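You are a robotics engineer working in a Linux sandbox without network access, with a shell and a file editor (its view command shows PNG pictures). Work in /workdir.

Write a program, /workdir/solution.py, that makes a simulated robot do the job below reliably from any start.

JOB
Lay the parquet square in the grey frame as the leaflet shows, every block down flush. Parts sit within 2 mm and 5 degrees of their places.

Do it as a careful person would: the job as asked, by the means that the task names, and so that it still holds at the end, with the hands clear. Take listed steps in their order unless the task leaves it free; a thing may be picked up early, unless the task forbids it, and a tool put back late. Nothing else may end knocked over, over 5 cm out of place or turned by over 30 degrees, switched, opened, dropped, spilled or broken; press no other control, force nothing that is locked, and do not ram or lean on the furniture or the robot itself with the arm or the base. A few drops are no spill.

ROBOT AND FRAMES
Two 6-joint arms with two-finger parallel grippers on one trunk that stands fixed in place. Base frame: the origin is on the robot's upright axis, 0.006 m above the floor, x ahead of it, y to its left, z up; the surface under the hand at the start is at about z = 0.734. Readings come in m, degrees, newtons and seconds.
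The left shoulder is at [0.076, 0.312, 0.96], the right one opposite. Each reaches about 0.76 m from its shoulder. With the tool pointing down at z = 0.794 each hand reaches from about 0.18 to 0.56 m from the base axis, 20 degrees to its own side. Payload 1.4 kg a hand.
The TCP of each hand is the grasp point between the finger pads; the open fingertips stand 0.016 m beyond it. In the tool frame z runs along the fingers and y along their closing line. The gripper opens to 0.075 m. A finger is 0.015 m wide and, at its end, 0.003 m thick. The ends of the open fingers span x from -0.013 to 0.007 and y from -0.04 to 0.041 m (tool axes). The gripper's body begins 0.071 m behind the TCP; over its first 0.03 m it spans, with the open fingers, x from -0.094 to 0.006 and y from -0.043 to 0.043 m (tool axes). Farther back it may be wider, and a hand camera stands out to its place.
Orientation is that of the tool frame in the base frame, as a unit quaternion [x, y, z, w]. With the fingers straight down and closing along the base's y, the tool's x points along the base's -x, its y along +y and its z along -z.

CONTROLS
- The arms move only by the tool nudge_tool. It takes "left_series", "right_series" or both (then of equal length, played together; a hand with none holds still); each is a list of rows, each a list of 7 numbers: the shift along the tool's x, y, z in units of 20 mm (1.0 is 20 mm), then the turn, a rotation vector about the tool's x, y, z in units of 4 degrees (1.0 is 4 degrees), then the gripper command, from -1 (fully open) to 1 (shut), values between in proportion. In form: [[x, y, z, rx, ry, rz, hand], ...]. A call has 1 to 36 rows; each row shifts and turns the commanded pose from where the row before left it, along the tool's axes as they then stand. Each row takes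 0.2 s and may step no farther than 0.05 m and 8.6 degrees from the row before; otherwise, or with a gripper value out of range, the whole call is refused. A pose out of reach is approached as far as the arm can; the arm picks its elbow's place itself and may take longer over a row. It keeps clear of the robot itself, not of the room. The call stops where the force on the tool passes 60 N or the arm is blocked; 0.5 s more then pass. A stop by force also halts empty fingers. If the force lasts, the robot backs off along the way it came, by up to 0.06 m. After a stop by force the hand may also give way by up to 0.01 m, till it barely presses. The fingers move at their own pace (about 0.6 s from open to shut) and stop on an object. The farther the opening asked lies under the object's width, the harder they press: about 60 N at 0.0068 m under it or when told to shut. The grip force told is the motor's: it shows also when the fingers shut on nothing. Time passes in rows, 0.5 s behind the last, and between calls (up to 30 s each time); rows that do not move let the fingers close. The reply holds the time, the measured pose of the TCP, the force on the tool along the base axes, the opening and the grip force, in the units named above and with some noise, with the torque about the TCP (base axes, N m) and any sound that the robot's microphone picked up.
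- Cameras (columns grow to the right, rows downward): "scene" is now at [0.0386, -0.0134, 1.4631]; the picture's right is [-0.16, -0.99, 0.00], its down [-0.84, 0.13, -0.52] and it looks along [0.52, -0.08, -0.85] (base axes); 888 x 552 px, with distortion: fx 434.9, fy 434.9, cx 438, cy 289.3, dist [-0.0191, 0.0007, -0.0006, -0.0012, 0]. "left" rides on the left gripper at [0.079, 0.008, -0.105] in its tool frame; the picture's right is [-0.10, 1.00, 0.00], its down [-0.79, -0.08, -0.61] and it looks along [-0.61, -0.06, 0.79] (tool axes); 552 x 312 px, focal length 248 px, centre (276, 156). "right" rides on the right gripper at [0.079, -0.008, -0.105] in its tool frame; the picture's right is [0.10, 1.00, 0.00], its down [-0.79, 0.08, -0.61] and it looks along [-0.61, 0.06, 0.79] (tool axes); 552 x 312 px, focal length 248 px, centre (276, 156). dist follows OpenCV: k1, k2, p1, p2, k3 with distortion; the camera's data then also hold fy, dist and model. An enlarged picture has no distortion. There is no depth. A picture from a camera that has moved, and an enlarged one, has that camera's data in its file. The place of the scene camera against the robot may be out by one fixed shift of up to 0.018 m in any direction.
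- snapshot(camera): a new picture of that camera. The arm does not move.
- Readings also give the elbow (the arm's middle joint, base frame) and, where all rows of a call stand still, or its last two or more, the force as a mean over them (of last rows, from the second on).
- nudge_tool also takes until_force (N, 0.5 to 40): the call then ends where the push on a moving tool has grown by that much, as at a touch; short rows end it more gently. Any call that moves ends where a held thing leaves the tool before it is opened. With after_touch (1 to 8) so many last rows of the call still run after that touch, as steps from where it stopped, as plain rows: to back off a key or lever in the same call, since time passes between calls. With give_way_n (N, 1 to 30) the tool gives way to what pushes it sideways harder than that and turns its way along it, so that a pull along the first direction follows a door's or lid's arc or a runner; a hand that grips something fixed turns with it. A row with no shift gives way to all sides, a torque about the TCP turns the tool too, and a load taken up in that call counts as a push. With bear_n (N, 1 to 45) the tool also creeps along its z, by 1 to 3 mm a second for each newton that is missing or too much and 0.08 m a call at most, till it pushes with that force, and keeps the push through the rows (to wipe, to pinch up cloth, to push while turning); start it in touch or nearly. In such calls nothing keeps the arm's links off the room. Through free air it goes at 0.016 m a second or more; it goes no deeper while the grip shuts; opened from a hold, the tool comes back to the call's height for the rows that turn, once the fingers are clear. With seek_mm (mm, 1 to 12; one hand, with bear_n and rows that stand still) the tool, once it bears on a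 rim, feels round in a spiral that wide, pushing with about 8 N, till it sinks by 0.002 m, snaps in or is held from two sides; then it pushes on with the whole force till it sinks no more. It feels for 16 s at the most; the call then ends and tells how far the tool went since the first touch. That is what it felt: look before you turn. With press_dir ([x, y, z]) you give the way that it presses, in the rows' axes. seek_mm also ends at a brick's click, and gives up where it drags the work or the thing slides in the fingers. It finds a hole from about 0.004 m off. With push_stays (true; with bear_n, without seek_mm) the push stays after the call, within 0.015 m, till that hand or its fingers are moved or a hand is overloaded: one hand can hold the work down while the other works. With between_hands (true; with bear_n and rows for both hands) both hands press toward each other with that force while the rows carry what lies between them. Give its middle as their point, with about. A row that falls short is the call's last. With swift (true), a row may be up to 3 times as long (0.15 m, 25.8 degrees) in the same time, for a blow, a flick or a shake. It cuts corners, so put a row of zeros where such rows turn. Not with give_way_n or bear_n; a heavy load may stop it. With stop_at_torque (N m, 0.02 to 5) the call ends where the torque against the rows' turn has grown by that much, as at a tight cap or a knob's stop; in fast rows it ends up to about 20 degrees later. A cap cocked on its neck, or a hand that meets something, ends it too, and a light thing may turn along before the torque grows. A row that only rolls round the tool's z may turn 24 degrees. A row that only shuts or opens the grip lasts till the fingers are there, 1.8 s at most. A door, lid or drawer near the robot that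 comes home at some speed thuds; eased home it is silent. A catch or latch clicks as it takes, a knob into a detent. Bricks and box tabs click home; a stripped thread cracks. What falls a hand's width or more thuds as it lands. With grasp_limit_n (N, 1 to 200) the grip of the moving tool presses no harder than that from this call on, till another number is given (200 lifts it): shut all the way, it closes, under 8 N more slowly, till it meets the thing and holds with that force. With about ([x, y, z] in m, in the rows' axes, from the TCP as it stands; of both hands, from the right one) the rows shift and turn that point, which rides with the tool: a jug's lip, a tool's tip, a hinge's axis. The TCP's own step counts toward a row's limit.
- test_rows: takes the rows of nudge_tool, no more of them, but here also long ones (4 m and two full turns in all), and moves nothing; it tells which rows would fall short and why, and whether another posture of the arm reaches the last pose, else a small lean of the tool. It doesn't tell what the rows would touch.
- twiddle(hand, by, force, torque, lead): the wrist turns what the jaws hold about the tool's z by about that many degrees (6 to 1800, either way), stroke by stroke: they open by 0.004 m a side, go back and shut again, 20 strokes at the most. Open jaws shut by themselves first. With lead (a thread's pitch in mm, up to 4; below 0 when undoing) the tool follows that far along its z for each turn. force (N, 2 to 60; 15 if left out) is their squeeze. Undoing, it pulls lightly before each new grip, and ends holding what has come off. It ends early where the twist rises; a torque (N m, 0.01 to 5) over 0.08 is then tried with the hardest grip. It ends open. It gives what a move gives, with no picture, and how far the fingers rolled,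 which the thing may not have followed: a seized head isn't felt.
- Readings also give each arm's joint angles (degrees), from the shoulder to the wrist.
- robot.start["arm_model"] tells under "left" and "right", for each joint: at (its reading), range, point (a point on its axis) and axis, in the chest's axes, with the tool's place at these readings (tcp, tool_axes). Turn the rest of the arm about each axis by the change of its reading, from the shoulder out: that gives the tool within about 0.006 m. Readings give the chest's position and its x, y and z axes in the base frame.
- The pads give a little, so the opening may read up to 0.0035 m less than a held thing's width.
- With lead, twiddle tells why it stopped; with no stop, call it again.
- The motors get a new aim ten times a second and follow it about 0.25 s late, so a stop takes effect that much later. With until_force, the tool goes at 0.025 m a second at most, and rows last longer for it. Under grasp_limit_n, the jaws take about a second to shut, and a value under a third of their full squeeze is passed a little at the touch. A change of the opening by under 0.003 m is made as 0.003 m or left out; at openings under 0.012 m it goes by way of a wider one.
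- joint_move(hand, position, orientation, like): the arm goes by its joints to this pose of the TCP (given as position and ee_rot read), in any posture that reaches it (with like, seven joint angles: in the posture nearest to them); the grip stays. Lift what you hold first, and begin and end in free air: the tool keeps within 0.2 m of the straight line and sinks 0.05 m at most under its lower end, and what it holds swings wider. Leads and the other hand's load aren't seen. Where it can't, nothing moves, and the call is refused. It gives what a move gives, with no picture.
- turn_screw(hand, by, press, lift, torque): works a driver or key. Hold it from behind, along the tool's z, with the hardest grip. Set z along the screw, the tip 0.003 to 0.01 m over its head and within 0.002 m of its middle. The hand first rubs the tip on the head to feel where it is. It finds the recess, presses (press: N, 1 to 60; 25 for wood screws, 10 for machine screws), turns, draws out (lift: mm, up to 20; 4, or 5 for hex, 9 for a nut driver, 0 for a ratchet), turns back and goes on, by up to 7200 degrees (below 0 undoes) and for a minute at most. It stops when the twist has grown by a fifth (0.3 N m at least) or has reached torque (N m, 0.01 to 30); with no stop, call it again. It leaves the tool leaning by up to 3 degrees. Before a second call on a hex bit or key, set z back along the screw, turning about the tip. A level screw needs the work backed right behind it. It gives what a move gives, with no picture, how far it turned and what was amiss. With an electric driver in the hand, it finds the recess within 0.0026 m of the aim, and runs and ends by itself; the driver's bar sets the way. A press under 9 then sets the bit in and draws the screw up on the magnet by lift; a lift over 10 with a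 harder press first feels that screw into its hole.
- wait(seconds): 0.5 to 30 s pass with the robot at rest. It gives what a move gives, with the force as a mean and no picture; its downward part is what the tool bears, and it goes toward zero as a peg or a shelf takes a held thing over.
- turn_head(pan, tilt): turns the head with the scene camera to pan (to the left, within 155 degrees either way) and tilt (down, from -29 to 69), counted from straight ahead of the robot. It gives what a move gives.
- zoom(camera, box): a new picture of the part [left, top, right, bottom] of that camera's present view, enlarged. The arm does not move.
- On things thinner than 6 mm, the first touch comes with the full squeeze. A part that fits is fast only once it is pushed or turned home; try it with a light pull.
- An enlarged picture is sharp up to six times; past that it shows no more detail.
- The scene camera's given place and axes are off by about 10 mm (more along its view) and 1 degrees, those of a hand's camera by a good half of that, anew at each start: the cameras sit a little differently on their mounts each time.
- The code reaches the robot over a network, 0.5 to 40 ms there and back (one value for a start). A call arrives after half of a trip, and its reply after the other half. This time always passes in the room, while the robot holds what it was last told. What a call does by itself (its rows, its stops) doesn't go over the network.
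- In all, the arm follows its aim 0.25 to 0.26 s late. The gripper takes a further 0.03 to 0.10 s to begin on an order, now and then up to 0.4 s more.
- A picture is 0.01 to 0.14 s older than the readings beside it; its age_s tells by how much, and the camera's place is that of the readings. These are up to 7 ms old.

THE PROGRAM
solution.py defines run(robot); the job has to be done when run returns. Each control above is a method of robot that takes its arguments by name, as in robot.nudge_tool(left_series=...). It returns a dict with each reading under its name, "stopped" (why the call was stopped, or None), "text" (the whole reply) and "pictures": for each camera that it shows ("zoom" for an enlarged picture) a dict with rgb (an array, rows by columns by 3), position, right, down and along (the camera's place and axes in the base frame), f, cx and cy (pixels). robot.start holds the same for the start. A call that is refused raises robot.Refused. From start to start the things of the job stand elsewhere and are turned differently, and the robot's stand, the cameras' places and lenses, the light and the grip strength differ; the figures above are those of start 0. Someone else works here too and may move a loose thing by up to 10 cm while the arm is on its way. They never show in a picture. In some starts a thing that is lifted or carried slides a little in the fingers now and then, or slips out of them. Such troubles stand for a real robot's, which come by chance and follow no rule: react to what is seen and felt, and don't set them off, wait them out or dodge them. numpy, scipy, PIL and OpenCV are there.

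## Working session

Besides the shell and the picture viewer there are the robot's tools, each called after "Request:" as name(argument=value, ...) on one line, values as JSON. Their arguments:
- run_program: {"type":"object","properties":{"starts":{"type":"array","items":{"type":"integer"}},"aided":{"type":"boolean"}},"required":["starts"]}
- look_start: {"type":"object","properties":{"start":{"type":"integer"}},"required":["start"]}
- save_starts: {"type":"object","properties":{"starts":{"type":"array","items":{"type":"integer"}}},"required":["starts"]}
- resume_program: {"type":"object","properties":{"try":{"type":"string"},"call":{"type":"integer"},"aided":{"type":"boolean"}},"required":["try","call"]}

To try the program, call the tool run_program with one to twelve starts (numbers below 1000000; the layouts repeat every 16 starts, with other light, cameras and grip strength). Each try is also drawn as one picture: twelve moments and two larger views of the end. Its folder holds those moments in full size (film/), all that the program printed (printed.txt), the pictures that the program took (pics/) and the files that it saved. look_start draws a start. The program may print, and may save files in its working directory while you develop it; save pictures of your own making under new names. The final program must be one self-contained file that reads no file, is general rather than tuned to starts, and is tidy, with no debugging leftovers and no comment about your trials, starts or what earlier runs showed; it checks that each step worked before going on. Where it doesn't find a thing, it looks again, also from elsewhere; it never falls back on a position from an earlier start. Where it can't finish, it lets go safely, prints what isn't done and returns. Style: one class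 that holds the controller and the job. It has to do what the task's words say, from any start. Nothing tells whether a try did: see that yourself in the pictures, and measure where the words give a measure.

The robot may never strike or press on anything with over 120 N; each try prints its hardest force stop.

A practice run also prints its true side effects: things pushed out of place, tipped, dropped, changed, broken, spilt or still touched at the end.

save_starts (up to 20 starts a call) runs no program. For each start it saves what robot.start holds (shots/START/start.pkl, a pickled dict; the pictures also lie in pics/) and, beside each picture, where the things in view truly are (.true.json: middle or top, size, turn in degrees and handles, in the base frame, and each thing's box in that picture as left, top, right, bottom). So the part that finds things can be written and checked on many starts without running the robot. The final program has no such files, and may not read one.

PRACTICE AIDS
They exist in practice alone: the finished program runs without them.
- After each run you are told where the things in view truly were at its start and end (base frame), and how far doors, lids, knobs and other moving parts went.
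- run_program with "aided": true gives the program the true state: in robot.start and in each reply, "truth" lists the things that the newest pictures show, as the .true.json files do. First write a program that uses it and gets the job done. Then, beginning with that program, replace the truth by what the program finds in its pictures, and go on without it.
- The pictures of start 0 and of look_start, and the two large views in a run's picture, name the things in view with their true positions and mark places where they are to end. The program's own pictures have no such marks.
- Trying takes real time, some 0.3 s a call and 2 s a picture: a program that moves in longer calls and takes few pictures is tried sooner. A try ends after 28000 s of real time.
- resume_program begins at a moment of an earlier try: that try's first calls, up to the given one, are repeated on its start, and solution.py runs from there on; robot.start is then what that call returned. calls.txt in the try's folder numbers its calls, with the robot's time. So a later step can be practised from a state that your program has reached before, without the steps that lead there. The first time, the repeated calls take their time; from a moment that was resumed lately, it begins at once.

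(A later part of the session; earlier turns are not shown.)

```bash
cd /workdir && sed -n 1,400p dev/job.py
```

```text
from arm import *

# Where the blocks of one side lie in the frame, in the leaflet's order; the other sides follow by quarter turns.
PATTERN = {"oak": (0, 2.5), "walnut": (-0.25, 1.75), "maple": (0.5, 1), "cherry": (0, 0)}
COUNTS = {"oak": 4, "walnut": 4, "maple": 4, "cherry": 1}
# The directions in which a block butts against the ring around it.
BUTTS = {"oak": (0, 1, 0), "walnut": (-1, 1, 0), "maple": (1, 1, 0), "cherry": (0, 0, 0)}
DESCENT = 24 * MM
BEARING = 8 * MM
SLIP = np.array([3 * MM, 0.7 * MM, 1.5 * MM, DEG, 1.7 * DEG, DEG])
RUN_UP = np.array([0.8, 0.5, 0.5, 1.5, 1.5, 2]) * DEG
WORK_AREA = box((-330, 380), (-560, 720), (0,))
PARKED = np.array([95, 5, 100, 75, 0, 0]) * DEG
DETOURS = sorted(itertools.product((0, -0.05, 0.05, -0.11, 0.11), repeat=2), key=lambda pair: abs(pair[0]) + abs(pair[1]))
# The tries to get a block in, in millimetres: the play sought, a shift along the block, and how much deeper to push.
ATTEMPTS = [(0.5, 0, 0.5), (0.9, 0, 3), (1.4, 0, 6), (1.8, 1.2, 6), (1.8, -1.2, 6), (2.5, 0, 9)]
MOST_STEPS = 90


class Parquet:
    """Controls the two arms and lays the parquet square."""

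    def __init__(self, robot):
        self.robot = robot
        self.reading = robot.start
        self.arms = [self.new_arm(hand) for hand in SIDE]
        self.scene_fix = np.eye(4)
        self.overview = self.frame = self.leaflet = self.shoulders = self.bench = self.ground = None
        self.blocks, self.strays = [], []
        self.setbacks = 0
        self.random = np.random.default_rng(0)

    # Moving the arms.

    def new_arm(self, hand):
        joints = self.read_joints(hand)
        return Record(hand=hand, plan=joints, aim=joints, way=np.zeros(6), gap=FULL_GAP, parked=False,
                      errors=0 * UNKNOWNS, doubt=np.eye(UNKNOWNS.size), looked_from=joints, from_map=np.eye(4),
                      from_tool=np.eye(4), camera=None, block=None, hold=None)

    def read_tool(self, hand):
        tool = pose(self.reading[hand + "_position"])
        tool[:3, :3] = Rotation.from_quat(self.reading[hand + "_ee_rot"]).as_matrix()
        return tool

    def read_joints(self, hand):
        joints = arm_joints(hand, self.read_tool(hand))
        if joints is None:
            return (np.delete(self.reading[hand + "_joint angles"], 2) - (0, 0, 0, 0, 90, 0)) * DEG
        return joints

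    def read_gap(self, arm):
        return self.reading[arm.hand + "_finger_gap"]

    def joints(self, arm):
        return self.read_joints(arm.hand) + arm.errors[BACKLASH] * arm.way

    def tool(self, arm):
        return true_tool(arm.hand, arm.errors, self.joints(arm))

    def drive(self, arm, path):
        """Takes the joints along a path, aiming each ahead by its slack, which is what friction holds it back."""
        if any(joints is None for joints in path):
            return False
        rows = []
        for joints in path:
            last = arm_frames(arm.hand, arm.aim)[-1]
            arm.way = np.where(np.abs(joints - arm.plan) > 0.02 * DEG, np.sign(joints - arm.plan), arm.way)
            arm.plan, arm.aim = joints, joints + arm.way * SLACK
            rows += rows_between(last, arm_frames(arm.hand, arm.aim)[-1], arm.gap)
        for first in range(0, len(rows), 36):
            self.reading = self.robot.nudge_tool(**{arm.hand + "_series": rows[first:first + 36]})
            if self.lost_block(arm) or self.reading["stopped"] or "out of reach" in self.reading["text"]:
                arm.plan = arm.aim = self.read_joints(arm.hand)
                return False
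        return True

    def lost_block(self, arm):
        if arm.block and self.read_gap(arm) < THICK / 2:
            block, arm.block = arm.block, None
            block.pose = self.level(self.tool(arm) @ arm.hold)
            self.mislay(block)
            return True
        return False

    def planned_tool(self, arm):
        return true_tool(arm.hand, arm.errors, arm.plan)

    def glide(self, arm, tools, pace=6 * MM):
        """Moves the tool along straight lines through these poses."""
        starts = [self.planned_tool(arm)] + tools
        return self.drive(arm, [joints for start, tool in zip(starts, tools) for joints in line(arm, start, tool, pace)])

    def descend(self, arm, tool, lead=None, deeper=0):
        """Comes straight down to a pose. Each joint gets a run-up, so that friction stops it alike every time.

        What it misses by in free air is made up for the next time. Going deeper, the hand may touch something.
        """
        top, end = (joints_for(arm, shifted(tool, UP * height)) for height in (DESCENT, 0))
        if top is None or end is None:
            return False
        back = top - np.where(end < top - 0.12 * DEG, -1, 1) * RUN_UP
        path = (lead or [(arm.plan + top) / 2, top]) + [back, back, (back + top) / 2, *np.linspace(top, end, 7)]
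        if deeper:
            return self.drive(arm, path + line(arm, tool, shifted(tool, -UP * deeper), 4 * MM))
        if not self.drive(arm, path):
            return False
        miss = (self.joints(arm) - arm.plan) * (1 if lead else 0.7)
        arm.plan, arm.aim = arm.plan + miss, arm.aim + miss
        return True

    def balls(self, arm, tool):
        balls = gripper_balls(tool, max(arm.gap, self.read_gap(arm)))
        return np.r_[balls, block_balls(placed(arm.block, tool @ arm.hold))] if arm.block else balls

    def walls(self, arm):
        """The tall things that the hand has to keep away from."""
        return [self.leaflet] + moved([SHOULDERS], inverse(arm.from_map))

    def swing(self, arm, first, last):
        """The joints on a way between two postures that starts and ends gently."""
        travel = norm(true_tool(arm.hand, arm.errors, last)[:3, 3] - true_tool(arm.hand, arm.errors, first)[:3, 3])
        count = int(max(np.abs(last - first).max() / (4.5 * DEG), travel / 0.022)) + 1
        return [first + (last - first) * np.sin(k / count * np.pi / 2) ** 2 for k in range(1, count + 1)]

    def route(self, arm, stops):
        """A path through these poses that keeps their height, and how clear of the walls it stays."""
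        ends = [joints_for(arm, stop) for stop in stops]
        if any(joints is None for joints in ends):
            return None, -np.inf
        path, room = [], np.inf
        heights = [lowest(self.balls(arm, stop)) for stop in stops]
        for k in range(len(stops) - 1):
            steps = self.swing(arm, ends[k], ends[k + 1])
            for joints, height in zip(steps, np.linspace(heights[k], heights[k + 1], len(steps) + 1)[1:]):
                tool = true_tool(arm.hand, arm.errors, joints)
                tool = shifted(tool, UP * (height - lowest(self.balls(arm, tool))))
                level = joints_for(arm, tool)
                path.append(joints if level is None else level)
                room = min(room, clearance(self.balls(arm, tool), self.walls(arm)))
        return path, room

    def raised(self, arm, tool, height):
        """The pose lifted till all of the hand is that high, or as nearly as the arm can."""
        lift = max(height - lowest(self.balls(arm, tool)), 0)
        lifted = (shifted(tool, UP * lift * share) for share in (1, 0.8, 0.6, 0.4, 0.2))
        return next((high for high in lifted if joints_for(arm, high) is not None), tool)

    def carry_height(self):
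        tops = [carry(block.pose, block.shape.corners)[:, 2].max() for block in self.lying()]
        return max(tops + [self.frame.pose[2, 3] + THICK]) + 0.018

    def crossing(self, arm, tool, high):
        """A path over everything on the bench, round the walls and down to a pose; empty if there is none."""
        start = self.planned_tool(arm)
        first, last = (self.raised(arm, end, self.carry_height() + (0.08 if high else 0)) for end in (start, tool))
        best, best_room = None, -np.inf
        for out, back in DETOURS:
            stops = [first] + [shifted(end, (by, 0, 0)) for end, by in ((first, out), (last, back)) if by] + [last]
            path, room = self.route(arm, stops)
            if room > best_room + 2 * MM:
                best, best_room = path, room
            if room > 0.02:
                break
        if best_room < 0:
            return []
        return [joints for joints in line(arm, start, first, 0.01) + best + line(arm, last, tool, 0.012) if joints is not None]

    def travel(self, arm, tool):
        if not self.park(*(other for other in self.arms if other is not arm)):
            return False
        path = self.crossing(arm, shifted(tool, UP * DESCENT), arm.parked)
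        if path:
            arm.parked = False
        return bool(path) and self.descend(arm, tool, path)

    def park(self, *arms):
        """Swings the arms out to their sides, where the scene camera sees past them."""
        for arm in arms * 2:
            if not arm.parked:
                joints = PARKED * (SIDE[arm.hand], 1, 1, 1, 1, 1)
                path = self.frame and self.crossing(arm, true_tool(arm.hand, arm.errors, joints), True)
                arm.parked = self.drive(arm, path or self.swing(arm, arm.plan, joints))
        return all(arm.parked for arm in arms)

    def grip(self, arm, gap):
        arm.gap = gap
        return self.drive(arm, [arm.plan] * 2)

    # Seeing.

    def scene_view(self, box):
        view = make_view(self.robot.zoom(camera="scene", box=[int(value) for value in box])["pictures"]["zoom"])
        view.pose = self.scene_fix @ view.pose
        for body in (self.leaflet, self.shoulders):
            if body:
                hide(view, carry(body.pose, body.shape.corners[:4]), 3)
        for arm in self.arms:
            if not arm.parked:
                links = arm_frames(arm.hand, self.joints(arm) + joint_errors(arm.errors, self.joints(arm)))
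                hide_arm(view, [inverse(arm.from_map) @ link for link in links[:-1]] + [self.tool(arm)], self.read_gap(arm))
        return view

    def scene_box(self, points):
        pixels = np.clip(project(self.overview, points), 0, self.overview.hidden.shape[::-1])
        return np.r_[pixels.min(axis=0), pixels.max(axis=0)]

    def close_up(self, body, margin):
        """Views of a body from the scene camera: one, or none if it is out of the picture."""
        corners = carry(body.pose, body.shape.corners)
        box = self.scene_box((corners[:, None] + np.c_[rectangle(margin, margin), np.zeros(4)]).reshape(-1, 3))
        return [self.scene_view(box)] if np.all(box[2:] - box[:2] > 20) else []

    def aim_head(self, pan, tilt):
        """Turns the head and finds the frame from there."""
        self.reading = self.robot.turn_head(pan=float(pan), tilt=float(tilt))
        height, width = self.robot.start["pictures"]["scene"]["rgb"].shape[:2]
        self.overview = self.scene_view((0, 0, width, height))
        found = find_frame([self.overview])
        if found:
            views = self.close_up(found, 0.02)
            for search in (True, False):
                found = locate(views, found, [], spread_of(4, 8, 1, 1), search)
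        return found if found and found.support > 0.7 else None

    def find_workplace(self):
        """Finds the frame, levels the scene camera by it, and finds the leaflet and the robot's own shoulder plate."""
        found = self.aim_head(0, 58) or self.aim_head(25, 54) or self.aim_head(-25, 54)
        if found:
            found = self.aim_head(np.arctan(carry(found.pose, WORK_AREA.mean(axis=0))[1]) / DEG, 58)
        if not found:
            return False
        self.frame = Record(shape=FRAME, pose=flat_pose(*found.pose[:3, 3], yaw_of(found.pose)))
        self.bench = self.frame.pose[2, 3] - PLATE
        self.scene_fix = self.frame.pose @ inverse(found.pose)
        self.overview.pose = self.scene_fix @ self.overview.pose
        self.leaflet = find_leaflet(self.overview, self.frame)
        self.shoulders = locate([self.overview], SHOULDERS, [], spread_of(10, 10, 0.1, 1))
        return True

    def lying(self, *left_out):
        left_out += tuple(arm.block for arm in self.arms)
        return [block for block in self.blocks if not any(block is other for other in left_out)]

    def missing(self, kind):
        return COUNTS[kind] - sum(block.kind == kind for block in self.blocks)

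    def mislay(self, block):
        """Takes a block that isn't where it was thought to be off the map."""
        self.blocks = [other for other in self.blocks if other is not block]
        self.strays.append(block)

    def is_vacant(self, body):
        return not any(overlap(body, other) for other in [self.frame] + self.lying())

    def discover(self, views, corners, lift):
        """Adds the missing blocks that the views show with their undersides this far above the bench."""
        area = np.array([corners.min(axis=0), corners.max(axis=0)])[:, :2]
        z = self.bench + lift + THICK
        known = [self.frame] + self.lying()
        maps = outline_maps(views, area, z, THICK, 4)
        finds = []
        for kind in filter(self.missing, PATTERN):
            for guess in proposals(maps, area, z, [SHAPES[kind].outline], SYMMETRY[kind], 25):
                found = locate(views, Record(shape=SHAPES[kind], pose=guess), known, spread_of(4, 0.5, 0.1, 3))
                finds.append((likeness(views, kind, found, known), kind, found))
        for score, kind, found in sorted(finds, key=lambda find: -find[0]):
            if score > 0.5 and self.missing(kind) and self.is_vacant(found):
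                self.add_block(kind, found.pose)

    def add_block(self, kind, where):
        block = Record(kind=kind, shape=SHAPES[kind], pose=where, goal=None, doubted=False, mends=0)
        for slot, turn in itertools.product(self.slots(kind), symmetries(kind)):
            if norm(offsets(placed(block, where @ turn), slot)[:, :2]).max() < 0.012:
                block.pose, block.goal = where @ turn, slot
        self.blocks.append(block)

    def in_frame(self, where):
        return np.abs((inverse(self.frame.pose) @ where)[:2, 3]).max() < FRAME_INNER

    def level(self, where):
        """The pose of a block that lies flat on the bench or the frame's floor below this one."""
        return flat_pose(*where[:2, 3], self.bench + PLATE * self.in_frame(where) + THICK, yaw_of(where))

    def refresh(self, block, views, *spreads):
        """Fits a block near where it was taken to be; within a later, wider spread only if that fits clearly better."""
        guess, best = placed(block, block.pose), 0.65
        block.doubted = True
        for rank, spread in enumerate(spreads):
            if best < 0.84:
                found = locate(views, guess, [self.frame] + self.lying(block), spread)
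                score = (found.count + 2) / (len(found.borne) + 2.5) - 0.08 * rank
                if score > best:
                    block.pose, block.doubted, best = found.pose, False, score
        return not block.doubted

    def side_views(self, where, arms, distance):
        """Views of a place from one hand's camera, across the scene camera's line of sight: one, or none if that fails."""
        point = np.r_[where[:2], self.bench + 0.03]
        plans = []
        for arm, heading, pitch in itertools.product(arms, range(-90, 91, 30), (-20, 0, 25)):
            tool = shifted(fingertips(heading * DEG, pitch * DEG), point) @ pose((0.02, 0, -distance))
            alike = unit(point - carry(tool, arm.camera[:3, 3])) @ unit(point - self.overview.pose[:3, 3])
            plans.append(Record(arm=arm, tool=tool, cost=self.pose_cost(arm, tool) + 5 * alike))
        for plan in ranked(plans)[:1]:
            plan.arm.gap = FULL_GAP
            if self.travel(plan.arm, plan.tool):
                return [self.look(plan.arm)]
        return []

    def trace(self, stray):
        """Looks from two sides for a block near where it was last known. It may lie aslant or on top of something."""
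        views = self.close_up(stray, 0.06) + self.side_views(stray.pose[:3, 3], self.arms, 0.09)
        area = stray.pose[:2, 3] + np.array([[-0.07], [0.07]]) - stray.shape.outline[0, 0] * np.array([[1], [-1]])
        known = [self.frame] + self.lying()
        finds = [placed(stray, guess) for view in views for z in self.bench + THICK + np.array([2, 11, 20, 29]) * MM
                 for guess in proposals(outline_maps([view], area, z, THICK, 4), area, z, [stray.shape.outline], SYMMETRY[stray.kind], 8)]
        for count, spread in ((16, spread_of(4, 4, 10, 4)), (6, spread_of(4, 4, 10, 4)), (1, spread_of(2, 2, 3, 2))):
            finds = filter(self.is_vacant, [locate(views, guess, known, spread) for guess in finds])
            finds = sorted(finds, key=lambda found: -found.support - likeness(views, stray.kind, found, known))[:count]
        for found in finds:
            if likeness(views, stray.kind, found, known) > 0.5:
                flat = locate(views, placed(stray, self.level(found.pose)), known, spread_of(2, 0.1, 0.05, 1.5))
                self.add_block(stray.kind, flat.pose if offsets(found, flat.pose)[:, 2].max() < 3 * MM else found.pose)

    def sweep(self):
        """Searches the bench for missing blocks with the hands' cameras."""
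        for point in carry(self.frame.pose, box((-260, 60), (-400, -100, 220, 520), (0,))):
            if any(map(self.missing, PATTERN)):
                for view in self.side_views(point, self.arms, 0.15):
                    self.discover([view], point + box((-260, 260), (-260, 260), (0,)), 0)

    def check_flush(self):
        """Measures how high the laid blocks stand, from the scene camera and both hands."""
        self.park(*self.arms)
        views = self.close_up(self.frame, 0.005)
        for arm in self.arms:
            views += self.side_views(self.frame.pose[:3, 3], [arm], 0.06)
        for block in self.laid():
            self.refresh(block, views, spread_of(0.7, 1.5, 1.5, 0.3))

    def survey(self):
        """Checks the blocks that are in the frame or in doubt, and searches the bench for those that are missing."""
        self.park(*self.arms)
        inside = self.close_up(self.frame, 0.005)
        for block in sorted(self.lying(), key=lambda block: not block.doubted):
            if block.doubted or block.goal is not None:
                views = self.close_up(block, 0.04) if block.goal is None else inside
                if not self.refresh(block, views, spread_of(2.5 if block.doubted else 1, 0.1, 0.05, 1), spread_of(7, 0.1, 0.05, 6)):
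                    self.mislay(block)
        while self.strays:
            self.trace(self.strays.pop())
            self.park(*self.arms)
        if not any(map(self.missing, PATTERN)):
            return
        corners = carry(self.frame.pose, WORK_AREA)
        left, top, right, bottom = self.scene_box(corners)
        views = [self.scene_view((x, y, x + (right - left) * 0.36, y + (bottom - top) * 0.54))
                 for x in left + (right - left) * np.array([0, 0.32, 0.64]) for y in (top, top + (bottom - top) * 0.46)]
        self.discover(views, corners, 0)
        if any(map(self.missing, PATTERN)):
            self.discover(views, carry(self.frame.pose, FRAME.corners), PLATE)

    def find_fingers(self, arm):
        """Finds where the hand's camera sits from how it sees the fingers at three openings."""
        sights = []
        for gap in (FULL_GAP, 0.049, 0.023):
            self.grip(arm, gap)
            view = make_view(self.robot.zoom(camera=arm.hand, box=[110, 75, 442, 263])["pictures"]["zoom"])
            view.pose = sights[0][0].pose if sights else inverse(self.read_tool(arm.hand)) @ view.pose
            sights.append((view, finger_bodies(self.read_gap(arm)), []))
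        found = fit(sights, np.eye(4), spread_of(5, 5, 0.6, 0.6))
        if found.support > 0.6:
            arm.camera = inverse(found.motion) @ view.pose

    def look(self, arm):
        """Takes a view with the hand's camera, and learns from the things in it how the arm's readings err."""
        view = make_view(self.robot.snapshot(camera=arm.hand)["pictures"][arm.hand])
        joints = self.read_joints(arm.hand)
        forget(arm, joints)
        tool, effects = self.tool(arm), error_effects(arm, joints)
        expected = effects @ arm.doubt @ effects.T
        view.pose = tool @ arm.camera
        for part in gripper_parts(self.read_gap(arm)):
            hide(view, carry(tool, part), 4)
        unloaded = view.hidden.copy()
        if arm.block:
            hide(view, carry(tool @ arm.hold, arm.block.shape.corners), 5)
        spread = np.hypot(1.3 * np.sqrt(np.diag(expected)), spread_of(2, 2, 0.5, 0.5))
        marks = [self.frame] + [block for block in self.lying() if not block.doubted]
        found = fit([(view, marks, [self.leaflet] + [block for block in self.lying() if block.doubted])], pose(tool[:3, 3]), spread)
        view.placed = found.support > 0.55 and found.count > 15
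        if view.placed:
            owner = np.searchsorted(np.cumsum([len(mark.shape.edges) for mark in marks]), found.edge, "right")
            for k, block in enumerate(marks[1:], 1):
                block.doubted = np.sum(owner == k) > 7 and found.borne[owner == k].mean() < 0.4
            noise = 4 * found.covariance + np.diag(spread_of(0.15, 0.15, 0.04, 0.04) ** 2)
            gain = arm.doubt @ effects.T @ np.linalg.inv(expected + noise)
            arm.errors = arm.errors + (gain @ difference(inverse(found.motion) @ tool, tool)).reshape(UNKNOWNS.shape) * UNKNOWNS
            arm.doubt = arm.doubt - gain @ effects @ arm.doubt
```

```bash
cd /workdir && sed -n 400,800p dev/job.py
```

```text
            arm.doubt = arm.doubt - gain @ effects @ arm.doubt
            arm.from_map, arm.from_tool = map(inverse, end_errors(arm.errors))
        view.pose, view.hidden, view.maps = self.tool(arm) @ arm.camera, unloaded, {}
        return view

    def calibrate(self, arm):
        """Lets the hand look at the things on the bench from several postures."""
        middle = np.clip(self.frame.pose[1, 3], 0.3 * SIDE[arm.hand] - 0.25, 0.3 * SIDE[arm.hand] + 0.25)
        good = 0
        for x, y, heading, pitch in ((0.33, 0, 0, 0), (0.35, 0.15, -60, -10), (0.35, -0.15, 60, 10), (0.4, 0, 0, -25)) * 2:
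            tool = pose((x, middle + y, self.bench + (0.1 if good else 0.18))) @ fingertips(heading * DEG, pitch * DEG)
            if strain(arm, tool) < np.inf and self.travel(arm, tool):
                if arm.camera is None:
                    self.find_fingers(arm)
                good += arm.camera is not None and self.look(arm).placed
            if good == 3:
                break
        return good > 1

    def check_hold(self, arm, spread):
        """Looks how the block sits in the fingers."""
        block = arm.block
        views = [self.look(arm)]
        block.pose = self.tool(arm) @ arm.hold
        self.refresh(block, views + self.close_up(block, 0.03), spread, SLIP * (2, 1, 2.5, 1.5, 3, 1.5))
        arm.hold = inverse(self.tool(arm)) @ block.pose
        return not block.doubted

    # Planning.

    def slots(self, kind):
        return [self.frame.pose @ flat_pose(0, 0, THICK, side * np.pi / 2) @ pose((*np.multiply(PATTERN[kind], PITCH), 0))
                for side in range(COUNTS[kind])]

    def laid(self, *left_out):
        return [block for block in self.lying(*left_out) if block.goal is not None]

    def loose(self):
        return [block for block in self.lying() if block.goal is None]

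    def outlines(self, blocks):
        """The outlines of these blocks and of the frame's rails, seen from above."""
        return [footprint(body) for body in [Record(shape=rail, pose=self.frame.pose) for rail in FRAME.rails] + blocks]

    def pose_cost(self, arm, tool):
        """How awkward it is to come down to a pose. After setbacks, chance has a say, so that other ways get tried."""
        cost = strain(arm, tool)
        if cost == np.inf or clearance(gripper_balls(tool, 0.05), self.walls(arm)) < 0.015:
            return np.inf
        return max(cost, strain(arm, shifted(tool, UP * 0.045))) + min(self.setbacks, 4) * self.random.random()

    def room(self, tool, gap, bodies):
        balls = gripper_balls(tool, gap)
        near = [body for body in bodies if norm(body.pose[:3, 3] - tool[:3, 3]) < 0.35]
        return min(clearance(balls, near), 3 * (lowest(balls) - self.bench))

    def take(self, arm, block, where, grasp):
        """The plan to have the fingers round a block that lies at this pose, with the best opening for it."""
        tool = where @ grasp.tool
        plan = Record(arm=arm, block=block, pose=where, grasp=grasp, cost=self.pose_cost(arm, tool))
        if plan.cost < np.inf:
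            others = [self.frame] + self.lying(block)
            room, plan.gap = max((min(play, self.room(tool, width_of(block) + 2 * play, others)), width_of(block) + 2 * play)
                                 for play in (2 * MM, 4 * MM, 7 * MM))
            plan.cost += 6 * MM / room - 0.85 if room > MM else np.inf
        return plan

    def takes(self, arm, block, where, grasp):
        return [self.take(arm, block, where @ turn, grasp) for turn in symmetries(block.kind)]

    def picks(self, block, where, rolls=(0,)):
        """All the ways to pick up a block that lies at this pose, easiest first."""
        plans = [plan for arm in self.arms for grasp in grasps_of(block.shape, rolls) for plan in self.takes(arm, block, where, grasp)]
        for plan in plans:
            plan.cost += plan.grasp.cost
        return ranked(plans)

    def lays(self, kind, slot):
        """The ways to put a block into a slot, easiest first; one that is out of reach is set down short of it."""
        block = Record(shape=SHAPES[kind])
        others = [footprint(other) for other in self.laid()]
        shorts = [0] + list(itertools.takewhile(
            lambda short: all(apart(footprint(placed(block, slot @ pose((0, -short - 0.02, 0)))), other) > -2 * MM for other in others),
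            np.arange(0.012, 0.13, 0.012)))
        above = slot @ pose(UP * (3 * MM if kind == "oak" else GRIP_DEPTH + 3 * MM))
        plans = []
        for arm, grasp in itertools.product(self.arms, grasps_of(block.shape)):
            cost, short = min((self.pose_cost(arm, slot @ pose((0, -short, 0)) @ grasp.tool) + (short and 2.5 + short * 15), short) for short in shorts)
            if cost < np.inf and self.room(above @ pose((0, -short, 0)) @ grasp.tool, width_of(block) + 0.01, self.laid()) > MM:
                plans.append(Record(arm=arm, grasp=grasp, slot=slot, short=short, cost=1.5 * (cost + grasp.cost)))
        return ranked(plans)

    def best_pair(self, block, where, lays, least=np.inf):
        """The easiest way to pick up a block from this pose and lay it with the same grasp."""
        best = Record(cost=least, pick=None)
        for lay in itertools.takewhile(lambda lay: lay.cost < best.cost, lays):
            for pick in self.takes(lay.arm, block, where, lay.grasp):
                if pick.cost + lay.cost < best.cost:
                    best = Record(cost=pick.cost + lay.cost, pick=pick, lay=lay)
        return best

    def is_free(self, outline, others, room):
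        inside = all(cv2.pointPolygonTest(self.ground, tuple(corner), True) > -0.02 for corner in outline)
        return inside and all(apart(outline, other) > room for other in others)

    def free_spots(self, block, in_frame):
        """Poses at which a block would lie clear of everything else, within the area that the things took up at first."""
        others = self.outlines(self.lying(block) + [self.leaflet] + ([] if in_frame else [self.frame]))
        spots = []
        for x, y, yaw in self.random.uniform((*self.ground.min(axis=0), -np.pi), (*self.ground.max(axis=0), np.pi), (8000, 3)):
            spot = self.level(flat_pose(x, y, 0, yaw))
            if len(spots) < 400 and self.is_free(footprint(placed(block, spot)), others, 0.01):
                spots.append(spot)
        return spots

    def best_relay(self, block, lays):
        """The easiest way to set a block down where it can be taken for one of these lays, or without any, out of the way."""
        picks = varied(self.picks(block, block.pose, np.linspace(-1, 1, 5) * 0.008 / width_of(block)))
        lays = varied(lays)
        best = Record(cost=np.inf, pick=None)
        for spot in self.free_spots(block, bool(lays)) if picks else []:
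            onward = self.best_pair(block, spot, lays, best.cost).cost if lays else 20 * norm(spot[:2, 3] - self.frame.pose[:2, 3] + (0.1, 0))
            for pick in itertools.takewhile(lambda pick: pick.cost + onward < best.cost, picks):
                put = self.take(pick.arm, block, spot, Record(tool=inverse(pinched(inverse(pick.grasp.tool)))))
                if pick.cost + put.cost + onward < best.cost:
                    best = Record(cost=pick.cost + put.cost + onward, pick=pick, put=put)
        return best

    def pokes(self, block, point, way, stroke):
        """The ways to bear on a point of a block with the shut fingertips and move it by a stroke, easiest first."""
        others = [self.frame] + self.lying(block)
        plans = []
        for arm, slant in itertools.product(self.arms, SLANTS):
            tool = shifted(slant, carry(block.pose, point))
            if strain(arm, tool) < np.inf:
                back = next((back for back in np.arange(30) * MM if clearance(gripper_balls(shifted(tool, -way * back), 0), [block]) > 0), 0.03)
                start, end = shifted(tool, -way * (back + 5 * MM)), shifted(tool, stroke - way * back)
                cost = max(self.pose_cost(arm, start), self.pose_cost(arm, shifted(end, way * BEARING))) + 200 * back + 3 * (1 + tool[2, 2])
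                if cost < np.inf:
                    room = min(self.room(between(start, end, share), 0, others) for share in np.linspace(0, 1, 5))
                    plans.append(Record(arm=arm, block=block, start=start, way=way, stroke=stroke,
                                        cost=cost + 6 * MM / room if room > MM else np.inf))
        return ranked(plans)

    def pushes(self, block, axis, distance):
        """The ways to push a block along one of its own axes, easiest first."""
        half = np.array([block.shape.outline[[0, 3], 0].mean(), width_of(block) / 2, 0])
        way = block.pose[:3, :3] @ axis
        for aside in (0, -0.5, 0.5):
            plans = self.pokes(block, half * (aside * (axis == 0) - axis) - UP * GRIP_DEPTH, way, way * distance)
            if plans:
                return plans
        return []

    def drags(self, block, axis, distance):
        """The ways to draw a block along one of its own axes by bearing on its top, easiest first."""
        spare = block.shape.outline[3, 0] - 0.015
        for along in (0, -0.5, 0.5, -1, 1):
            plans = self.pokes(block, (along * spare, 0, 0), -UP, block.pose[:3, :3] @ axis * distance)
            if plans:
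                return plans
        return []

    def best_shove(self, block):
        """The easiest way to slide a block that is too far away or hemmed in to where it can be picked up."""
        others = self.outlines(self.lying(block) + [self.leaflet])
        plans = []
        for axis, distance in itertools.product(np.r_[np.eye(3)[:2], -np.eye(3)[:2]], (0.025, 0.05, 0.09, 0.13)):
            goal = block.pose @ pose(axis * distance)
            if all(apart(swept(block, goal), other) > -MM for other in others) and self.is_free(goal[None, :2, 3], [], 0):
                for pick in self.picks(block, goal)[:1]:
                    for plan in self.pushes(block, axis, distance)[:1] + self.drags(block, axis, distance)[:1]:
                        plan.cost += pick.cost + 20 * distance
                        plans.append(plan)
        return next(iter(ranked(plans)), None)

    def entry(self, block, target, play):
        """The pose near a target at which a block has most nearly this play all round, with its neighbours as they lie."""
        others = [other for other in self.outlines(self.laid()) if apart(footprint(placed(block, target)), other) < 6 * MM]
        length = block.shape.outline[0, 0]

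        def at(step):
            return target @ flat_pose(step[0] * MM, step[1] * MM, 0, step[2] * MM / length)

        def cost(step):
            spare = np.array([apart(footprint(placed(block, at(step))), other) - play for other in others]) / MM
            return np.sum((step - 0.5 * np.array(BUTTS[block.kind])) ** 2) + 4 * np.sum(np.minimum(spare, 0) ** 2)

        return at(optimize.minimize(cost, np.zeros(3), method="Powell", tol=0.01).x)

    # Handling blocks.

    def pick(self, plan):
        arm, block = plan.arm, plan.block
        block.pose, arm.gap = plan.pose, FULL_GAP
        if not self.travel(arm, shifted(block.pose @ plan.grasp.tool, UP * 0.022)):
            return False
        if not self.refresh(block, [self.look(arm)], spread_of(2, 0.3, 0.1, 1.5)):
            self.mislay(block)
            return False
        tool, arm.gap = block.pose @ plan.grasp.tool, plan.gap
        if not self.descend(arm, shifted(tool, UP * MM), deeper=MM) or difference(self.tool(arm), tool)[2] > 4 * MM:
            return False
        if not self.grip(arm, 0) or abs(self.read_gap(arm) + MM - width_of(block)) > 3 * MM:
            block.doubted = True
            self.grip(arm, plan.gap)
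            return False
        arm.block, arm.hold, block.goal = block, pinched(inverse(self.tool(arm)) @ block.pose), None
        return True

    def release(self, arm, where, gap):
        """Eases the fingers so that they still guide the block as it settles, then opens them and rises."""
        block, arm.block = arm.block, None
        block.pose, block.doubted = where, True
        self.grip(arm, width_of(block) + MM)
        return self.grip(arm, gap) and self.glide(arm, [shifted(self.planned_tool(arm), UP * 0.02)])

    def put(self, plan):
        """Sets the held block down on a free spot."""
        arm = plan.arm
        if not self.travel(arm, shifted(plan.pose, UP * DESCENT) @ inverse(arm.hold)):
            return False
        self.check_hold(arm, SLIP)
        return self.descend(arm, shifted(plan.pose, UP * 0.012) @ inverse(arm.hold), deeper=0.012) and self.release(arm, plan.pose, plan.gap)

    def lay(self, plan):
        """Lowers the held block between its neighbours as far as the fingers allow, and lets it slide home.

        While it catches on their edges, it is tried again with more play and a firmer push.
        """
        arm, block = plan.arm, plan.arm.block
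        target = plan.slot @ pose((0, -plan.short, 0))
        rim = RAIL if block.kind == "oak" else THICK
        if not (self.travel(arm, shifted(target, UP * (THICK + 8 * MM)) @ inverse(arm.hold)) and self.check_hold(arm, SLIP)):
            return False
        for play, along, push in np.multiply(ATTEMPTS, MM):
            entry = self.entry(block, target, play)
            if not (self.descend(arm, shifted(entry, UP * (THICK + 5 * MM)) @ inverse(arm.hold)) and self.check_hold(arm, 0.7 * SLIP)):
                return False
            seated = entry @ pose((along, 0, 0)) @ inverse(arm.hold)
            spare = lowest(gripper_balls(seated, width_of(block))) - self.frame.pose[2, 3] - rim - 2.5 * MM
            depth = np.clip(THICK - 3 * MM + spare, MM, THICK - 4 * MM) + push
            if not (self.descend(arm, shifted(seated, UP * (THICK - 3 * MM)), deeper=depth) and self.check_hold(arm, spread_of(1, 2, 2, 0.5))):
                return False
            if offsets(block, entry)[:, 2].max() < rim - 2.5 * MM:
                block.goal, block.mends = plan.slot, 0
                return self.release(arm, entry, width_of(block) + 0.012)
        for other in self.laid():
            other.mends = 0
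        return False

    def put_away(self, arm):
        """Sets the held block down on the nearest free spot."""
        block = arm.block
        for _ in range(3):
            grasp = Record(tool=inverse(arm.hold))
            plans = [self.take(arm, block, spot, grasp) for spot in self.free_spots(block, False)]
            for plan in plans:
                plan.cost += 10 * norm(difference(plan.pose, self.tool(arm))[:3])
            for plan in ranked(plans)[:1]:
                self.put(plan)
            if not arm.block:
                return
        tool = self.tool(arm)
        room = min(clearance(self.balls(arm, tool), [self.frame] + self.lying()), lowest(self.balls(arm, tool)) - self.bench)
        self.glide(arm, [shifted(tool, -UP * room)])
        if arm.block:
            self.release(arm, self.tool(arm) @ arm.hold, width_of(block) + 0.012)

    def poke(self, plan):
        arm, block = plan.arm, plan.block
        arm.gap = FULL_GAP
        if not (self.travel(arm, shifted(plan.start, UP * 0.022)) and self.look(arm).placed) or block.doubted:
            return False
        arm.gap, block.doubted = 0, True
        if not self.descend(arm, shifted(plan.start, UP * MM), deeper=MM):
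            return False
        block.pose = self.level(shifted(block.pose, plan.stroke))
        bearing = plan.way * (5 * MM + BEARING)
        return self.glide(arm, [shifted(plan.start, shift) for shift in (bearing, bearing + plan.stroke, bearing + plan.stroke, plan.stroke)], 5 * MM)

    # The job.

    def tally(self, worked):
        self.setbacks = max(self.setbacks - 0.5, 0) if worked else self.setbacks + 1

    def mend(self, block):
        """Pushes or presses a laid block home, or gives it up to be laid anew; tells whether there was anything to do."""
        miss = offsets(block, block.goal)
        inward = (-miss * BUTTS[block.kind]).max(axis=0)
        plans = []
        if miss[:, 2].max() < PROUD and inward.max() > (MM if self.loose() else 2 * MM):
            axis = np.eye(3)[inward.argmax()] * BUTTS[block.kind]
            plans = self.pushes(block, axis, inward.max()) or inward.max() > 2 * MM and self.drags(block, axis, inward.max() + 2 * MM)
        elif miss[:, 2].max() > PROUD and norm(miss[:, :2]).max() < 4 * MM:
            high = block.shape.corners[:4][miss[:, 2] >= miss[:, 2].mean()].mean(axis=0)
            plans = self.pokes(block, 0.4 * high, -UP, -UP * miss[:, 2].mean())
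        if plans and block.mends < (3 if is_seated(block) else 5):
            block.mends += 1
            self.tally(self.poke(plans[0]))
        elif is_seated(block):
            return False
        else:
            block.goal = None
        return True

    def relay(self, block, lays):
        """Brings a block to a better place; tells whether it found a way."""
        plan = self.best_relay(block, lays)
        if plan.pick:
            self.tally(self.pick(plan.pick) and self.put(plan.put))
            return True
        plan = self.best_shove(block)
        if plan:
            self.tally(self.poke(plan))
        return bool(plan)

    def fill(self, kind, slots):
        """Works toward filling the slot that is hardest to reach; tells whether it found a way."""
        lays = sorted(filter(None, (self.lays(kind, slot) for slot in slots)), key=lambda lays: -lays[0].cost)
        blocks = [block for block in self.loose() if block.kind == kind]
        if not lays or not blocks:
            return False
        pairs = [[self.best_pair(block, block.pose, ways) for block in blocks] for ways in lays]
        costs = np.array([[min(pair.cost, 40 - k) for pair in row] for k, row in enumerate(pairs)])
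        chosen = optimize.linear_sum_assignment(costs[:len(blocks)])[1][0]
        pair = pairs[0][chosen]
        if not pair.pick:
            return any(self.relay(block, lays[0]) for block in blocks[chosen:] + blocks[:chosen])
        needed = swept(placed(blocks[chosen], pair.lay.slot), pair.lay.slot @ pose((0, -pair.lay.short - 0.015, 0)))
        for other in self.loose():
            if other is not blocks[chosen] and apart(footprint(other), needed) < 0.012:
                return self.relay(other, [])
        self.tally(self.pick(pair.pick) and self.lay(pair.lay))
        return True

    def advance(self):
        """Takes the next step; tells whether there was one."""
        for arm in self.arms:
            if arm.block:
                self.put_away(arm)
        if self.strays or any(block.doubted for block in self.blocks):
            self.survey()
        for kind in PATTERN:
            if any(self.mend(block) for block in self.laid() if block.kind == kind):
                return True
            slots = [slot for slot in self.slots(kind) if not any(np.allclose(block.goal, slot) for block in self.laid())]
            if slots:
                return self.fill(kind, slots)
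        return False

    def work(self):
        self.park(*self.arms)
        if not self.find_workplace():
            return
        self.survey()
        self.ground = hull(np.concatenate([footprint(body) for body in [self.frame] + self.blocks])).astype(np.float32)
        if not all(self.calibrate(arm) for arm in self.arms):
            return
        self.sweep()
        idle = 0
        for _ in range(MOST_STEPS):
            idle = 0 if self.advance() else idle + 1
            if idle and not self.unfinished():
                self.check_flush()
                if not self.unfinished():
                    return
            elif idle > 3:
                return
            elif idle:
                self.tally(False)
                for block in self.blocks:
                    block.doubted = True
                self.survey()
                self.sweep()

    def unfinished(self):
        counts = {kind: COUNTS[kind] - sum(block.kind == kind and is_seated(block) for block in self.laid()) for kind in PATTERN}
        return {kind: count for kind, count in counts.items() if count}

    def run(self):
        try:
            self.work()
            for arm in self.arms:
                if arm.block:
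                    self.put_away(arm)
            self.park(*self.arms)
        except self.robot.Refused as refusal:
            print("The robot refused:", refusal)
        left = ", ".join(f"{count} {kind}" for kind, count in self.unfinished().items())
        print(f"Not done; still to be laid: {left}." if left else "The parquet square is laid.")


def run(robot):
    Parquet(robot).run()
```

```bash
cd /workdir && cat dev/spy.py dev/brief.py tmp/sol_b.py tmp/sol_drop.py dev/ed.py tmp/stat.py dev/kin.py
```

```text
"""Development wrapper: logs robot calls, method calls and fits; can replay a log."""
import pickle,time,traceback,os,sys
import job,vis
from dbg import *
class Spy:
    def __init__(s,robot):
        s.robot=robot; s.start=robot.start; s.Refused=robot.Refused; s.log=[]; s.t=0
    def __getattr__(s,name):
        def f(**k):
            t=time.time(); r=getattr(s.robot,name)(**k); s.t+=time.time()-t
            q=dict(r); q['pictures']={c:dict(p,rgb=cv2.imencode('.png',p['rgb'],[cv2.IMWRITE_PNG_COMPRESSION,1])[1]) for c,p in r['pictures'].items()}
            s.log.append((name,k,q))
            if r.get('stopped'): say('STOPPED',r['stopped'])
            for line in r['text'].splitlines():
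                if not any(line.startswith(x) for x in ('left','right','time_s','chest','head')) and name=='nudge_tool' and line.strip() and line not in SEEN: SEEN.add(line); say('TEXT',line[:200])
            return r
        return f
SEEN=set()
class Replay:
    class Refused(Exception): pass
        D=pickle.load(open(path+'/log.pkl','rb')); s.start=D['start']; s.all=D['log']; s.n=0
    def __getattr__(s,name):
        def f(**k):
            if s.n>=len(s.all) or s.all[s.n][0]!=name: raise EOFError(f'replay ends at {s.n}')
            r=dict(s.all[s.n][2]); s.n+=1; r['pictures']={c:dict(p,rgb=cv2.imdecode(p['rgb'],1)) for c,p in r['pictures'].items()}; return r
        return f
S=Record(depth=0,out=None,spy=None,job=None,fits=[],sups=[],keep=False)
def say(*a):
    print(f'{len(S.spy.log):4d} '+'  '*S.depth+' '.join(fmt(x) for x in a),file=S.out,flush=True)
def rel(T):
    F=S.job.frame; T=inverse(F.pose)@T if F else T
    return '<%.1f %.1f %.1f y%.1f t%.1f>'%(*T[:3,3]/MM,yaw_of(T)/DEG,np.arccos(min(abs(T[2,2]),1))/DEG)
def fmt(x):
    if isinstance(x,np.ndarray): return rel(x) if x.shape==(4,4) else str(np.round(x,2)) if x.size<13 else f'arr{x.shape}'
    if isinstance(x,(float,np.floating)): return '%.4g'%x
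    if isinstance(x,Record):
        d=vars(x)
        if 'pitch' in d: return 'g'+str(np.r_[d['tool'][0,3]/MM,d['heading']/DEG,d['pitch']/DEG,np.arcsin(d['tool'][2,1])/DEG].round().astype(int).tolist()).replace(' ','')
        if 'hand' in d: return d['hand']
        if 'hidden' in d: return 'view'
        if 'kind' in d: return d['kind']+rel(d['pose'])
        if 'support' in d: return 'fit(%.2f)'%d['support']+(rel(d['pose']) if 'pose' in d else '')
        return '{'+' '.join(f'{k}={fmt(v)}' for k,v in d.items() if k not in('shape','tool','hold','depth','end'))+'}'
    if isinstance(x,(list,tuple)): return '['+' '.join(fmt(y) for y in x[:4])+(' ..]' if len(x)>4 else ']')
    return str(x)
def traced(cls,names,quiet=()):
    for n in names:
        if not hasattr(cls,n): continue
        def w(self,*a,_f=getattr(cls,n),_n=n,**k):
            say(_n,*[x for x in a if not isinstance(x,list)],*[f'{p}={fmt(q)}' for p,q in k.items()]); S.depth+=1
            try: r=_f(self,*a,**k)
            except Exception as e: say('!!',repr(e)); raise
            finally: S.depth-=1
            if r is False or isinstance(r,np.bool_) and not r or _n in quiet: say('->',_n,r)
            return r
        setattr(cls,n,w)
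def slot_error(j,b):
    E=[inverse(k)@b.pose@t for k in j.slots(b.kind) for t in job.symmetries(b.kind)]
    e=min((six(e) for e in E),key=norm)
    return 'slot'+str(e.round(1)) if norm(e[:2])<100 else ''
def note(j,what,views,block):
    S.fits.append(Record(n=len(S.spy.log),what=what,frame=j.frame.pose,index=[k for k,b in enumerate(j.blocks) if b is block],
        blocks=[Record(kind=b.kind,pose=b.pose,goal=b.goal,doubted=b.doubted,held=any(a.block is b for a in j.arms)) for b in j.blocks],
        views=[Record(n=v.n,pose=v.pose,hidden=cv2.imencode('.png',v.hidden)[1]) for v in views]))
def load(path):
    D=pickle.load(open(path+'/log.pkl','rb')); F=pickle.load(open(path+'/fits.pkl','rb'))
    def get(n,what=None,k=0):
        f=[f for f in F if f.n==n and what in(None,f.what)][k]; vs=[]
        for u in f.views:
            p=list(D['log'][u.n-1][2]['pictures'].values())[0]; v=vis.make_view(dict(p,rgb=cv2.imdecode(p['rgb'],1))); v.pose=u.pose; v.hidden=cv2.imdecode(u.hidden,0); v.n=u.n; vs.append(v)
        B=[Record(**vars(b),shape=SHAPES[b.kind]) for b in f.blocks]
        return Record(views=vs,frame=Record(shape=FRAME,pose=f.frame),blocks=B,block=B[f.index[0]] if f.index else None,after=getattr(f,'after',None))
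    return D,F,get
def hook():
    P=job.Parquet
    fit0=vis.fit
    def fit(*a,**k):
        r=fit0(*a,**k); S.last=r; S.sups.append(r.support)
        return r
    import find,arm
    mv=vis.make_view
    def make_view(p): v=mv(p); v.n=len(S.spy.log); return v
    job.make_view=make_view
    for m in (vis,find,arm,job): m.fit=fit
    look0=P.look
    def look(self,arm,*a,**k):
        T=self.tool(arm); v=look0(self,arm,*a,**k); note(self,'look',[v],None); say('look',arm.hand,'sup %.2f n%d'%(S.last.support,S.last.count),job.difference(self.tool(arm),T)/sp(1,1,1,1,1,1)); return v
    P.look=look
    ff=P.find_fingers
    def find_fingers(self,arm): r=ff(self,arm); say('fingers %.2f'%S.last.support,six(S.last.motion)); return r
    P.find_fingers=find_fingers
    rf=P.refresh
    def refresh(self,block,views,*a):
        P0=block.pose; was=block.doubted; note(self,'refresh',views,block); n=len(S.sups); r=rf(self,block,views,*a); S.fits[-1].after=block.pose; d=six(inverse(P0)@block.pose)
        what={'survey':'recheck','check_flush':'flush'}.get(sys._getframe(1).f_code.co_name,'refresh')
        if what=='flush': say(what,block.kind,r,'%.2f'%S.last.support,'proud %.1f'%(job.offsets(block,block.goal)[:,2].max()/MM))
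        elif what!='recheck' or not r or was or np.abs(d).max()>.7 or len(S.sups)>n+1: say(what,block.kind,r,'/'.join('%.2f'%x for x in S.sups[n:]),'n%d'%S.last.count,'moved',d.round(1),slot_error(self,block))
        return r
    P.refresh=refresh
    d0=P.drive
    def drive(self,arm,path,*a,**k):
        r=d0(self,arm,path,*a,**k)
        if any(q is None for q in path): say('drive UNREACHABLE'); return r
        d=job.difference(self.tool(arm),job.true_tool(arm.hand,arm.errors,path[-1]))/sp(1,1,1,1,1,1)
        say('drive %d'%len(path),'miss',d.round(1),'F',np.array(self.reading[arm.hand+'_ft_force']).round(),'gap %.1f'%(self.read_gap(arm)/MM),'' if r else 'FAILED'); return r
    P.drive=drive
    traced(P,'find_workplace survey calibrate travel pick lay put put_away release poke relay add_block trace sweep check_flush'.split())
def run(robot,body,out='trace.txt'):
    S.spy=Spy(robot); S.out=open(out,'w'); S.moves=[]; hook(); t=time.time()
    try:
        S.job=job.Parquet(S.spy); body(S.job)
    except EOFError as e: print(e)
    except Exception: print(traceback.format_exc()[-900:])
    finally:
        say('real %.0f s, robot %.0f s'%(time.time()-t,S.spy.t))
        say('final',' '.join(b.kind[0]+'(%.1f %.1f)'%tuple(job.offsets(b,b.goal).mean(0)[:2]/MM) for b in sorted(S.job.laid(),key=lambda b:b.kind)))
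        for a in S.job.arms: say(a.hand,'offsets',a.errors[0]/DEG,'backlash',a.errors[4]/DEG,'base',a.errors[5]/sp(1,1,1,1,1,1))
        pickle.dump(S.fits,open(os.path.join(os.path.dirname(out),'fits.pkl'),'wb'))
        if not isinstance(robot,Replay): pickle.dump(dict(start=robot.start,log=S.spy.log,moves=S.moves),open('log.pkl','wb'))
"""Short digest of a trace: one line per top-level action."""
import sys,re
def digest(path):
    acts=[]
    for l in open(path+'/trace.txt'):
        n,rest=l[:4].strip(),l[5:].rstrip()
        if not rest.startswith(' '): acts.append([n,rest,[]])
        elif acts: acts[-1][2].append(rest.strip())
    for n,h,body in acts:
        w=h.split()[0]; m=re.search(r'arm=(\w)',h); k=re.search(r'block=(\w+)<(\S+) (\S+)',h); c=re.findall(r'cost=([\d.]+)',h)
        s=f"{n} {w} {m.group(1) if m else ''} {k.group(1)+'@%.0f,%.0f'%(float(k.group(2)),float(k.group(3))) if k else ''} {'c%.0f'%float(c[-1]) if c else ''}"
        g=re.search(r'grasp=g(\S+)',h)
        if g and w=='pick': s+=' '+g.group(1)
        sh=re.search(r'short=([\d.]+)',h)
        if sh and float(sh.group(1)): s+=' short'+sh.group(1)
        st=re.search(r'stroke=(\[.*?\])',h)
        if st: s+=' '+re.sub(r' +',' ',st.group(1))
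        if re.search(r'way=\[.* -1\. *\]',h): s+=' TOP'
        sl=[]; first=True
        for b in body:
            if b.startswith('look'): first=True; sup=float(b.split()[3]); sl+=['L%.2f'%sup] if sup<.75 else []
            elif b.startswith('refresh') and (first or 'False' in b):
                first=False; x=re.search(r'slot\[(.*)\]',b)
                if 'False' in b: sl.append('NO:'+b.split()[1]+b.split()[3])
                elif x and w in('lay','poke'): v=x.group(1).split(); sl.append('('+' '.join(v[:3])+')')
            elif b.startswith('flush'): v=b.split(); sl.append(v[1][0]+v[-1]+('' if v[2]=='True' else '!'))
            elif b.startswith('recheck'):
                x=re.search(r'slot\[(.*)\]',b) or re.search(r'moved \[(.*)\]',b); v=b.split()
                if 'False' in b: sl.append('NO:'+v[1]+v[3])
                elif 'slot' in b or '/' in v[3]: sl.append(v[1][0]+(v[3] if '/' in v[3] else '')+'['+' '.join(x.group(1).split()[i] for i in (0,1,2,5))+']')
            elif b.startswith(('STOPPED','->','!!','add_block','trace','release','drive UN')) and n not in('8','9','10'): sl.append('|' if b.startswith('release') else b[:60])
        if w in('drive','left','right','calibrate','find_workplace') and not sl: continue
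        if w in('final','real'): s=h
        print(' =>' if w=='survey' else '\n'+re.sub(' +',' ',s),' '.join(sl),end='')
for p in sys.argv[1:]: print('==',p,end=''); digest(p); print()
import sys; sys.path.insert(0,'/workdir/dev')
import spy
def run(robot): spy.run(robot,lambda j:j.run())
import sys,os,re; sys.path.insert(0,'/workdir/dev')
import spy,job,numpy as np
start=int(re.search(r'start(\d+)',os.getcwd()).group(1)); rnd=np.random.default_rng(start); DROPS=[8]
d0=job.Parquet.drive
def drive(self,arm,path):
    if arm.block and len(path)>20 and DROPS[0] and rnd.random()<.4:
        DROPS[0]-=1; k=int(rnd.uniform(.45,1)*(len(path)-10))
        if not d0(self,arm,path[:k]): return False
        spy.say('!!DROP',arm.block.kind)
        b,arm.block=arm.block,None; arm.gap=job.FULL_GAP; d0(self,arm,path[k:k+3]); arm.gap=0; arm.block=b
        return d0(self,arm,[arm.plan]*3)
    return d0(self,arm,path)
if start in DROPPING: job.Parquet.drive=drive
def run(robot): spy.run(robot,lambda j:j.run())
"""Helpers for scripted edits."""
class File:
    def __init__(s,n): s.p=f'/workdir/dev/{n}.py'; s.t=open(s.p).read()
    def __enter__(s): return s
    def __exit__(s,e,*a):
        if e is None: open(s.p,'w').write(s.t)
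    def sub(s,a,b):
        assert s.t.count(a)==1,(s.t.count(a),a); s.t=s.t.replace(a,b)
    def cut(s,a,b,new):
        assert s.t.count(a)==1,(s.t.count(a),a); i=s.t.index(a); j=s.t.index(b,i+1) if b else len(s.t); s.t=s.t[:i]+new+s.t[j:]
import sys,re,collections,numpy as np
C=collections.defaultdict(list); P=collections.Counter()
for r in sys.argv[1:]:
    kind=None;n=None
    for l in open(r+'/trace.txt'):
        t=l[5:]
        if t.startswith('pick'): kind=re.search(r'block=(\w+)',t).group(1)
        if t.startswith('poke'): P[re.search(r'block=(\w+)',t).group(1)]+=1
        if t.startswith('lay'): n=0
        elif n is not None:
            if t.startswith('  look'): n+=1
            if t.startswith('  release'): C[kind].append(n//2); n=None
            elif t.startswith('-> lay'): C[kind].append(-(n//2)); n=None
for k,v in C.items(): print(k,sorted(collections.Counter(v).items()),'pokes',P[k])
"""Kinematic dry run of the planner on the true layouts (no physics, no vision)."""
import sys,time,os; sys.path.insert(0,'/workdir/dev')
from job import *
import pickle,data
def layouts():
    p='/workdir/tmp/layouts.pkl'
    if os.path.exists(p): return pickle.load(open(p,'rb'))
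    F=pickle.load(open('/workdir/tmp/frames.pkl','rb')); A=pickle.load(open('/workdir/tmp/align.pkl','rb')); L={}
    for s in range(16):
        D=data.load(s); w=make_view(data.wide(D)); G=flat_pose(*F[s][:3,3],yaw_of(F[s])); w.pose=G@inverse(F[s])@w.pose
        lf=find_leaflet(w,Record(shape=FRAME,pose=G))
        L[s]=dict(frame=A[s]@G,leaflet=A[s]@lf.pose,blocks=[(t['name'].split()[0],t['centre'],t['yaw']) for t in D['truth'] if t['name'].split()[0] in SHAPES])
        for f in __import__('glob').glob(f'/workdir/runs/00[57]_start{s}/log.pkl'): pass
    pickle.dump(L,open(p,'wb')); return L
class Dry(Parquet):
    def __init__(s,L,seed):
        s.q={h:PARKED*(SIDE[h],1,1,1,1,1) for h in SIDE}
        super().__init__(Record(start=None,Refused=KeyError)); r=np.random.default_rng(seed); s.out=[]
        X=pose((*r.normal(size=2)*.005*(seed>0),r.uniform(-.01,.01)*(seed>0)))
        s.frame=Record(shape=FRAME,pose=X@L['frame']); s.leaflet=Record(shape=LEAFLET,pose=X@L['leaflet']); s.bench=s.frame.pose[2,3]-PLATE
        for k,c,y in L['blocks']: s.add_block(k,flat_pose(*(X[:2,3]+c[:2]),s.bench+THICK,y*DEG+np.pi))
        for a in s.arms: a.errors[0]=r.normal(size=6)*2*DEG*(seed>0); a.parked=True
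    def read_joints(s,h): return s.q[h]
    def read_gap(s,a): return width_of(s.now) if a.gap==0 and s.now else a.gap
    now=None
    def drive(s,a,path):
        if any(q is None for q in path): s.out.append('UNREACH'); return False
        a.plan=s.q[a.hand]=path[-1]; return True
    def find_workplace(s): return True
    def survey(s):
        for b in s.blocks: b.doubted=False
    def sweep(s): pass
    def check_flush(s): pass
    def find_fingers(s,a): a.camera=1
    def look(s,a): return Record(placed=True)
    def close_up(s,*a): return []
    def refresh(s,b,*a): b.doubted=False; return True
    def pick(s,p):
        s.now=p.block; r=super().pick(p); s.out.append('%s%s%.0f%s'%(p.block.kind[0].upper(),p.arm.hand[0],p.cost,'' if r else '!')); return r
    def lay(s,p): r=super().lay(p); s.out[-1]+='>%.0f%s%s'%(p.cost,'s%d'%(p.short/MM) if p.short else '','' if r else '!'); return r
    def put(s,p): r=super().put(p); s.out[-1]+='>put%.0f%s'%(p.cost,'' if r else '!'); return r
    def poke(s,p): s.now=None; r=super().poke(p); s.out.append('poke%s%.0f/%d%s'%(p.block.kind[0],p.cost,norm(p.stroke)/MM,'' if r else '!')); return r
if __name__=='__main__':
    L=layouts(); seed=int(sys.argv[1])
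    for k in map(int,sys.argv[2:]):
        t=time.time(); j=Dry(L[k],seed*(k+1)); n=len(j.blocks); j.work(); print(k,n,j.unfinished(),'%.0fs'%(time.time()-t),' '.join(j.out[:30]),flush=True)
```

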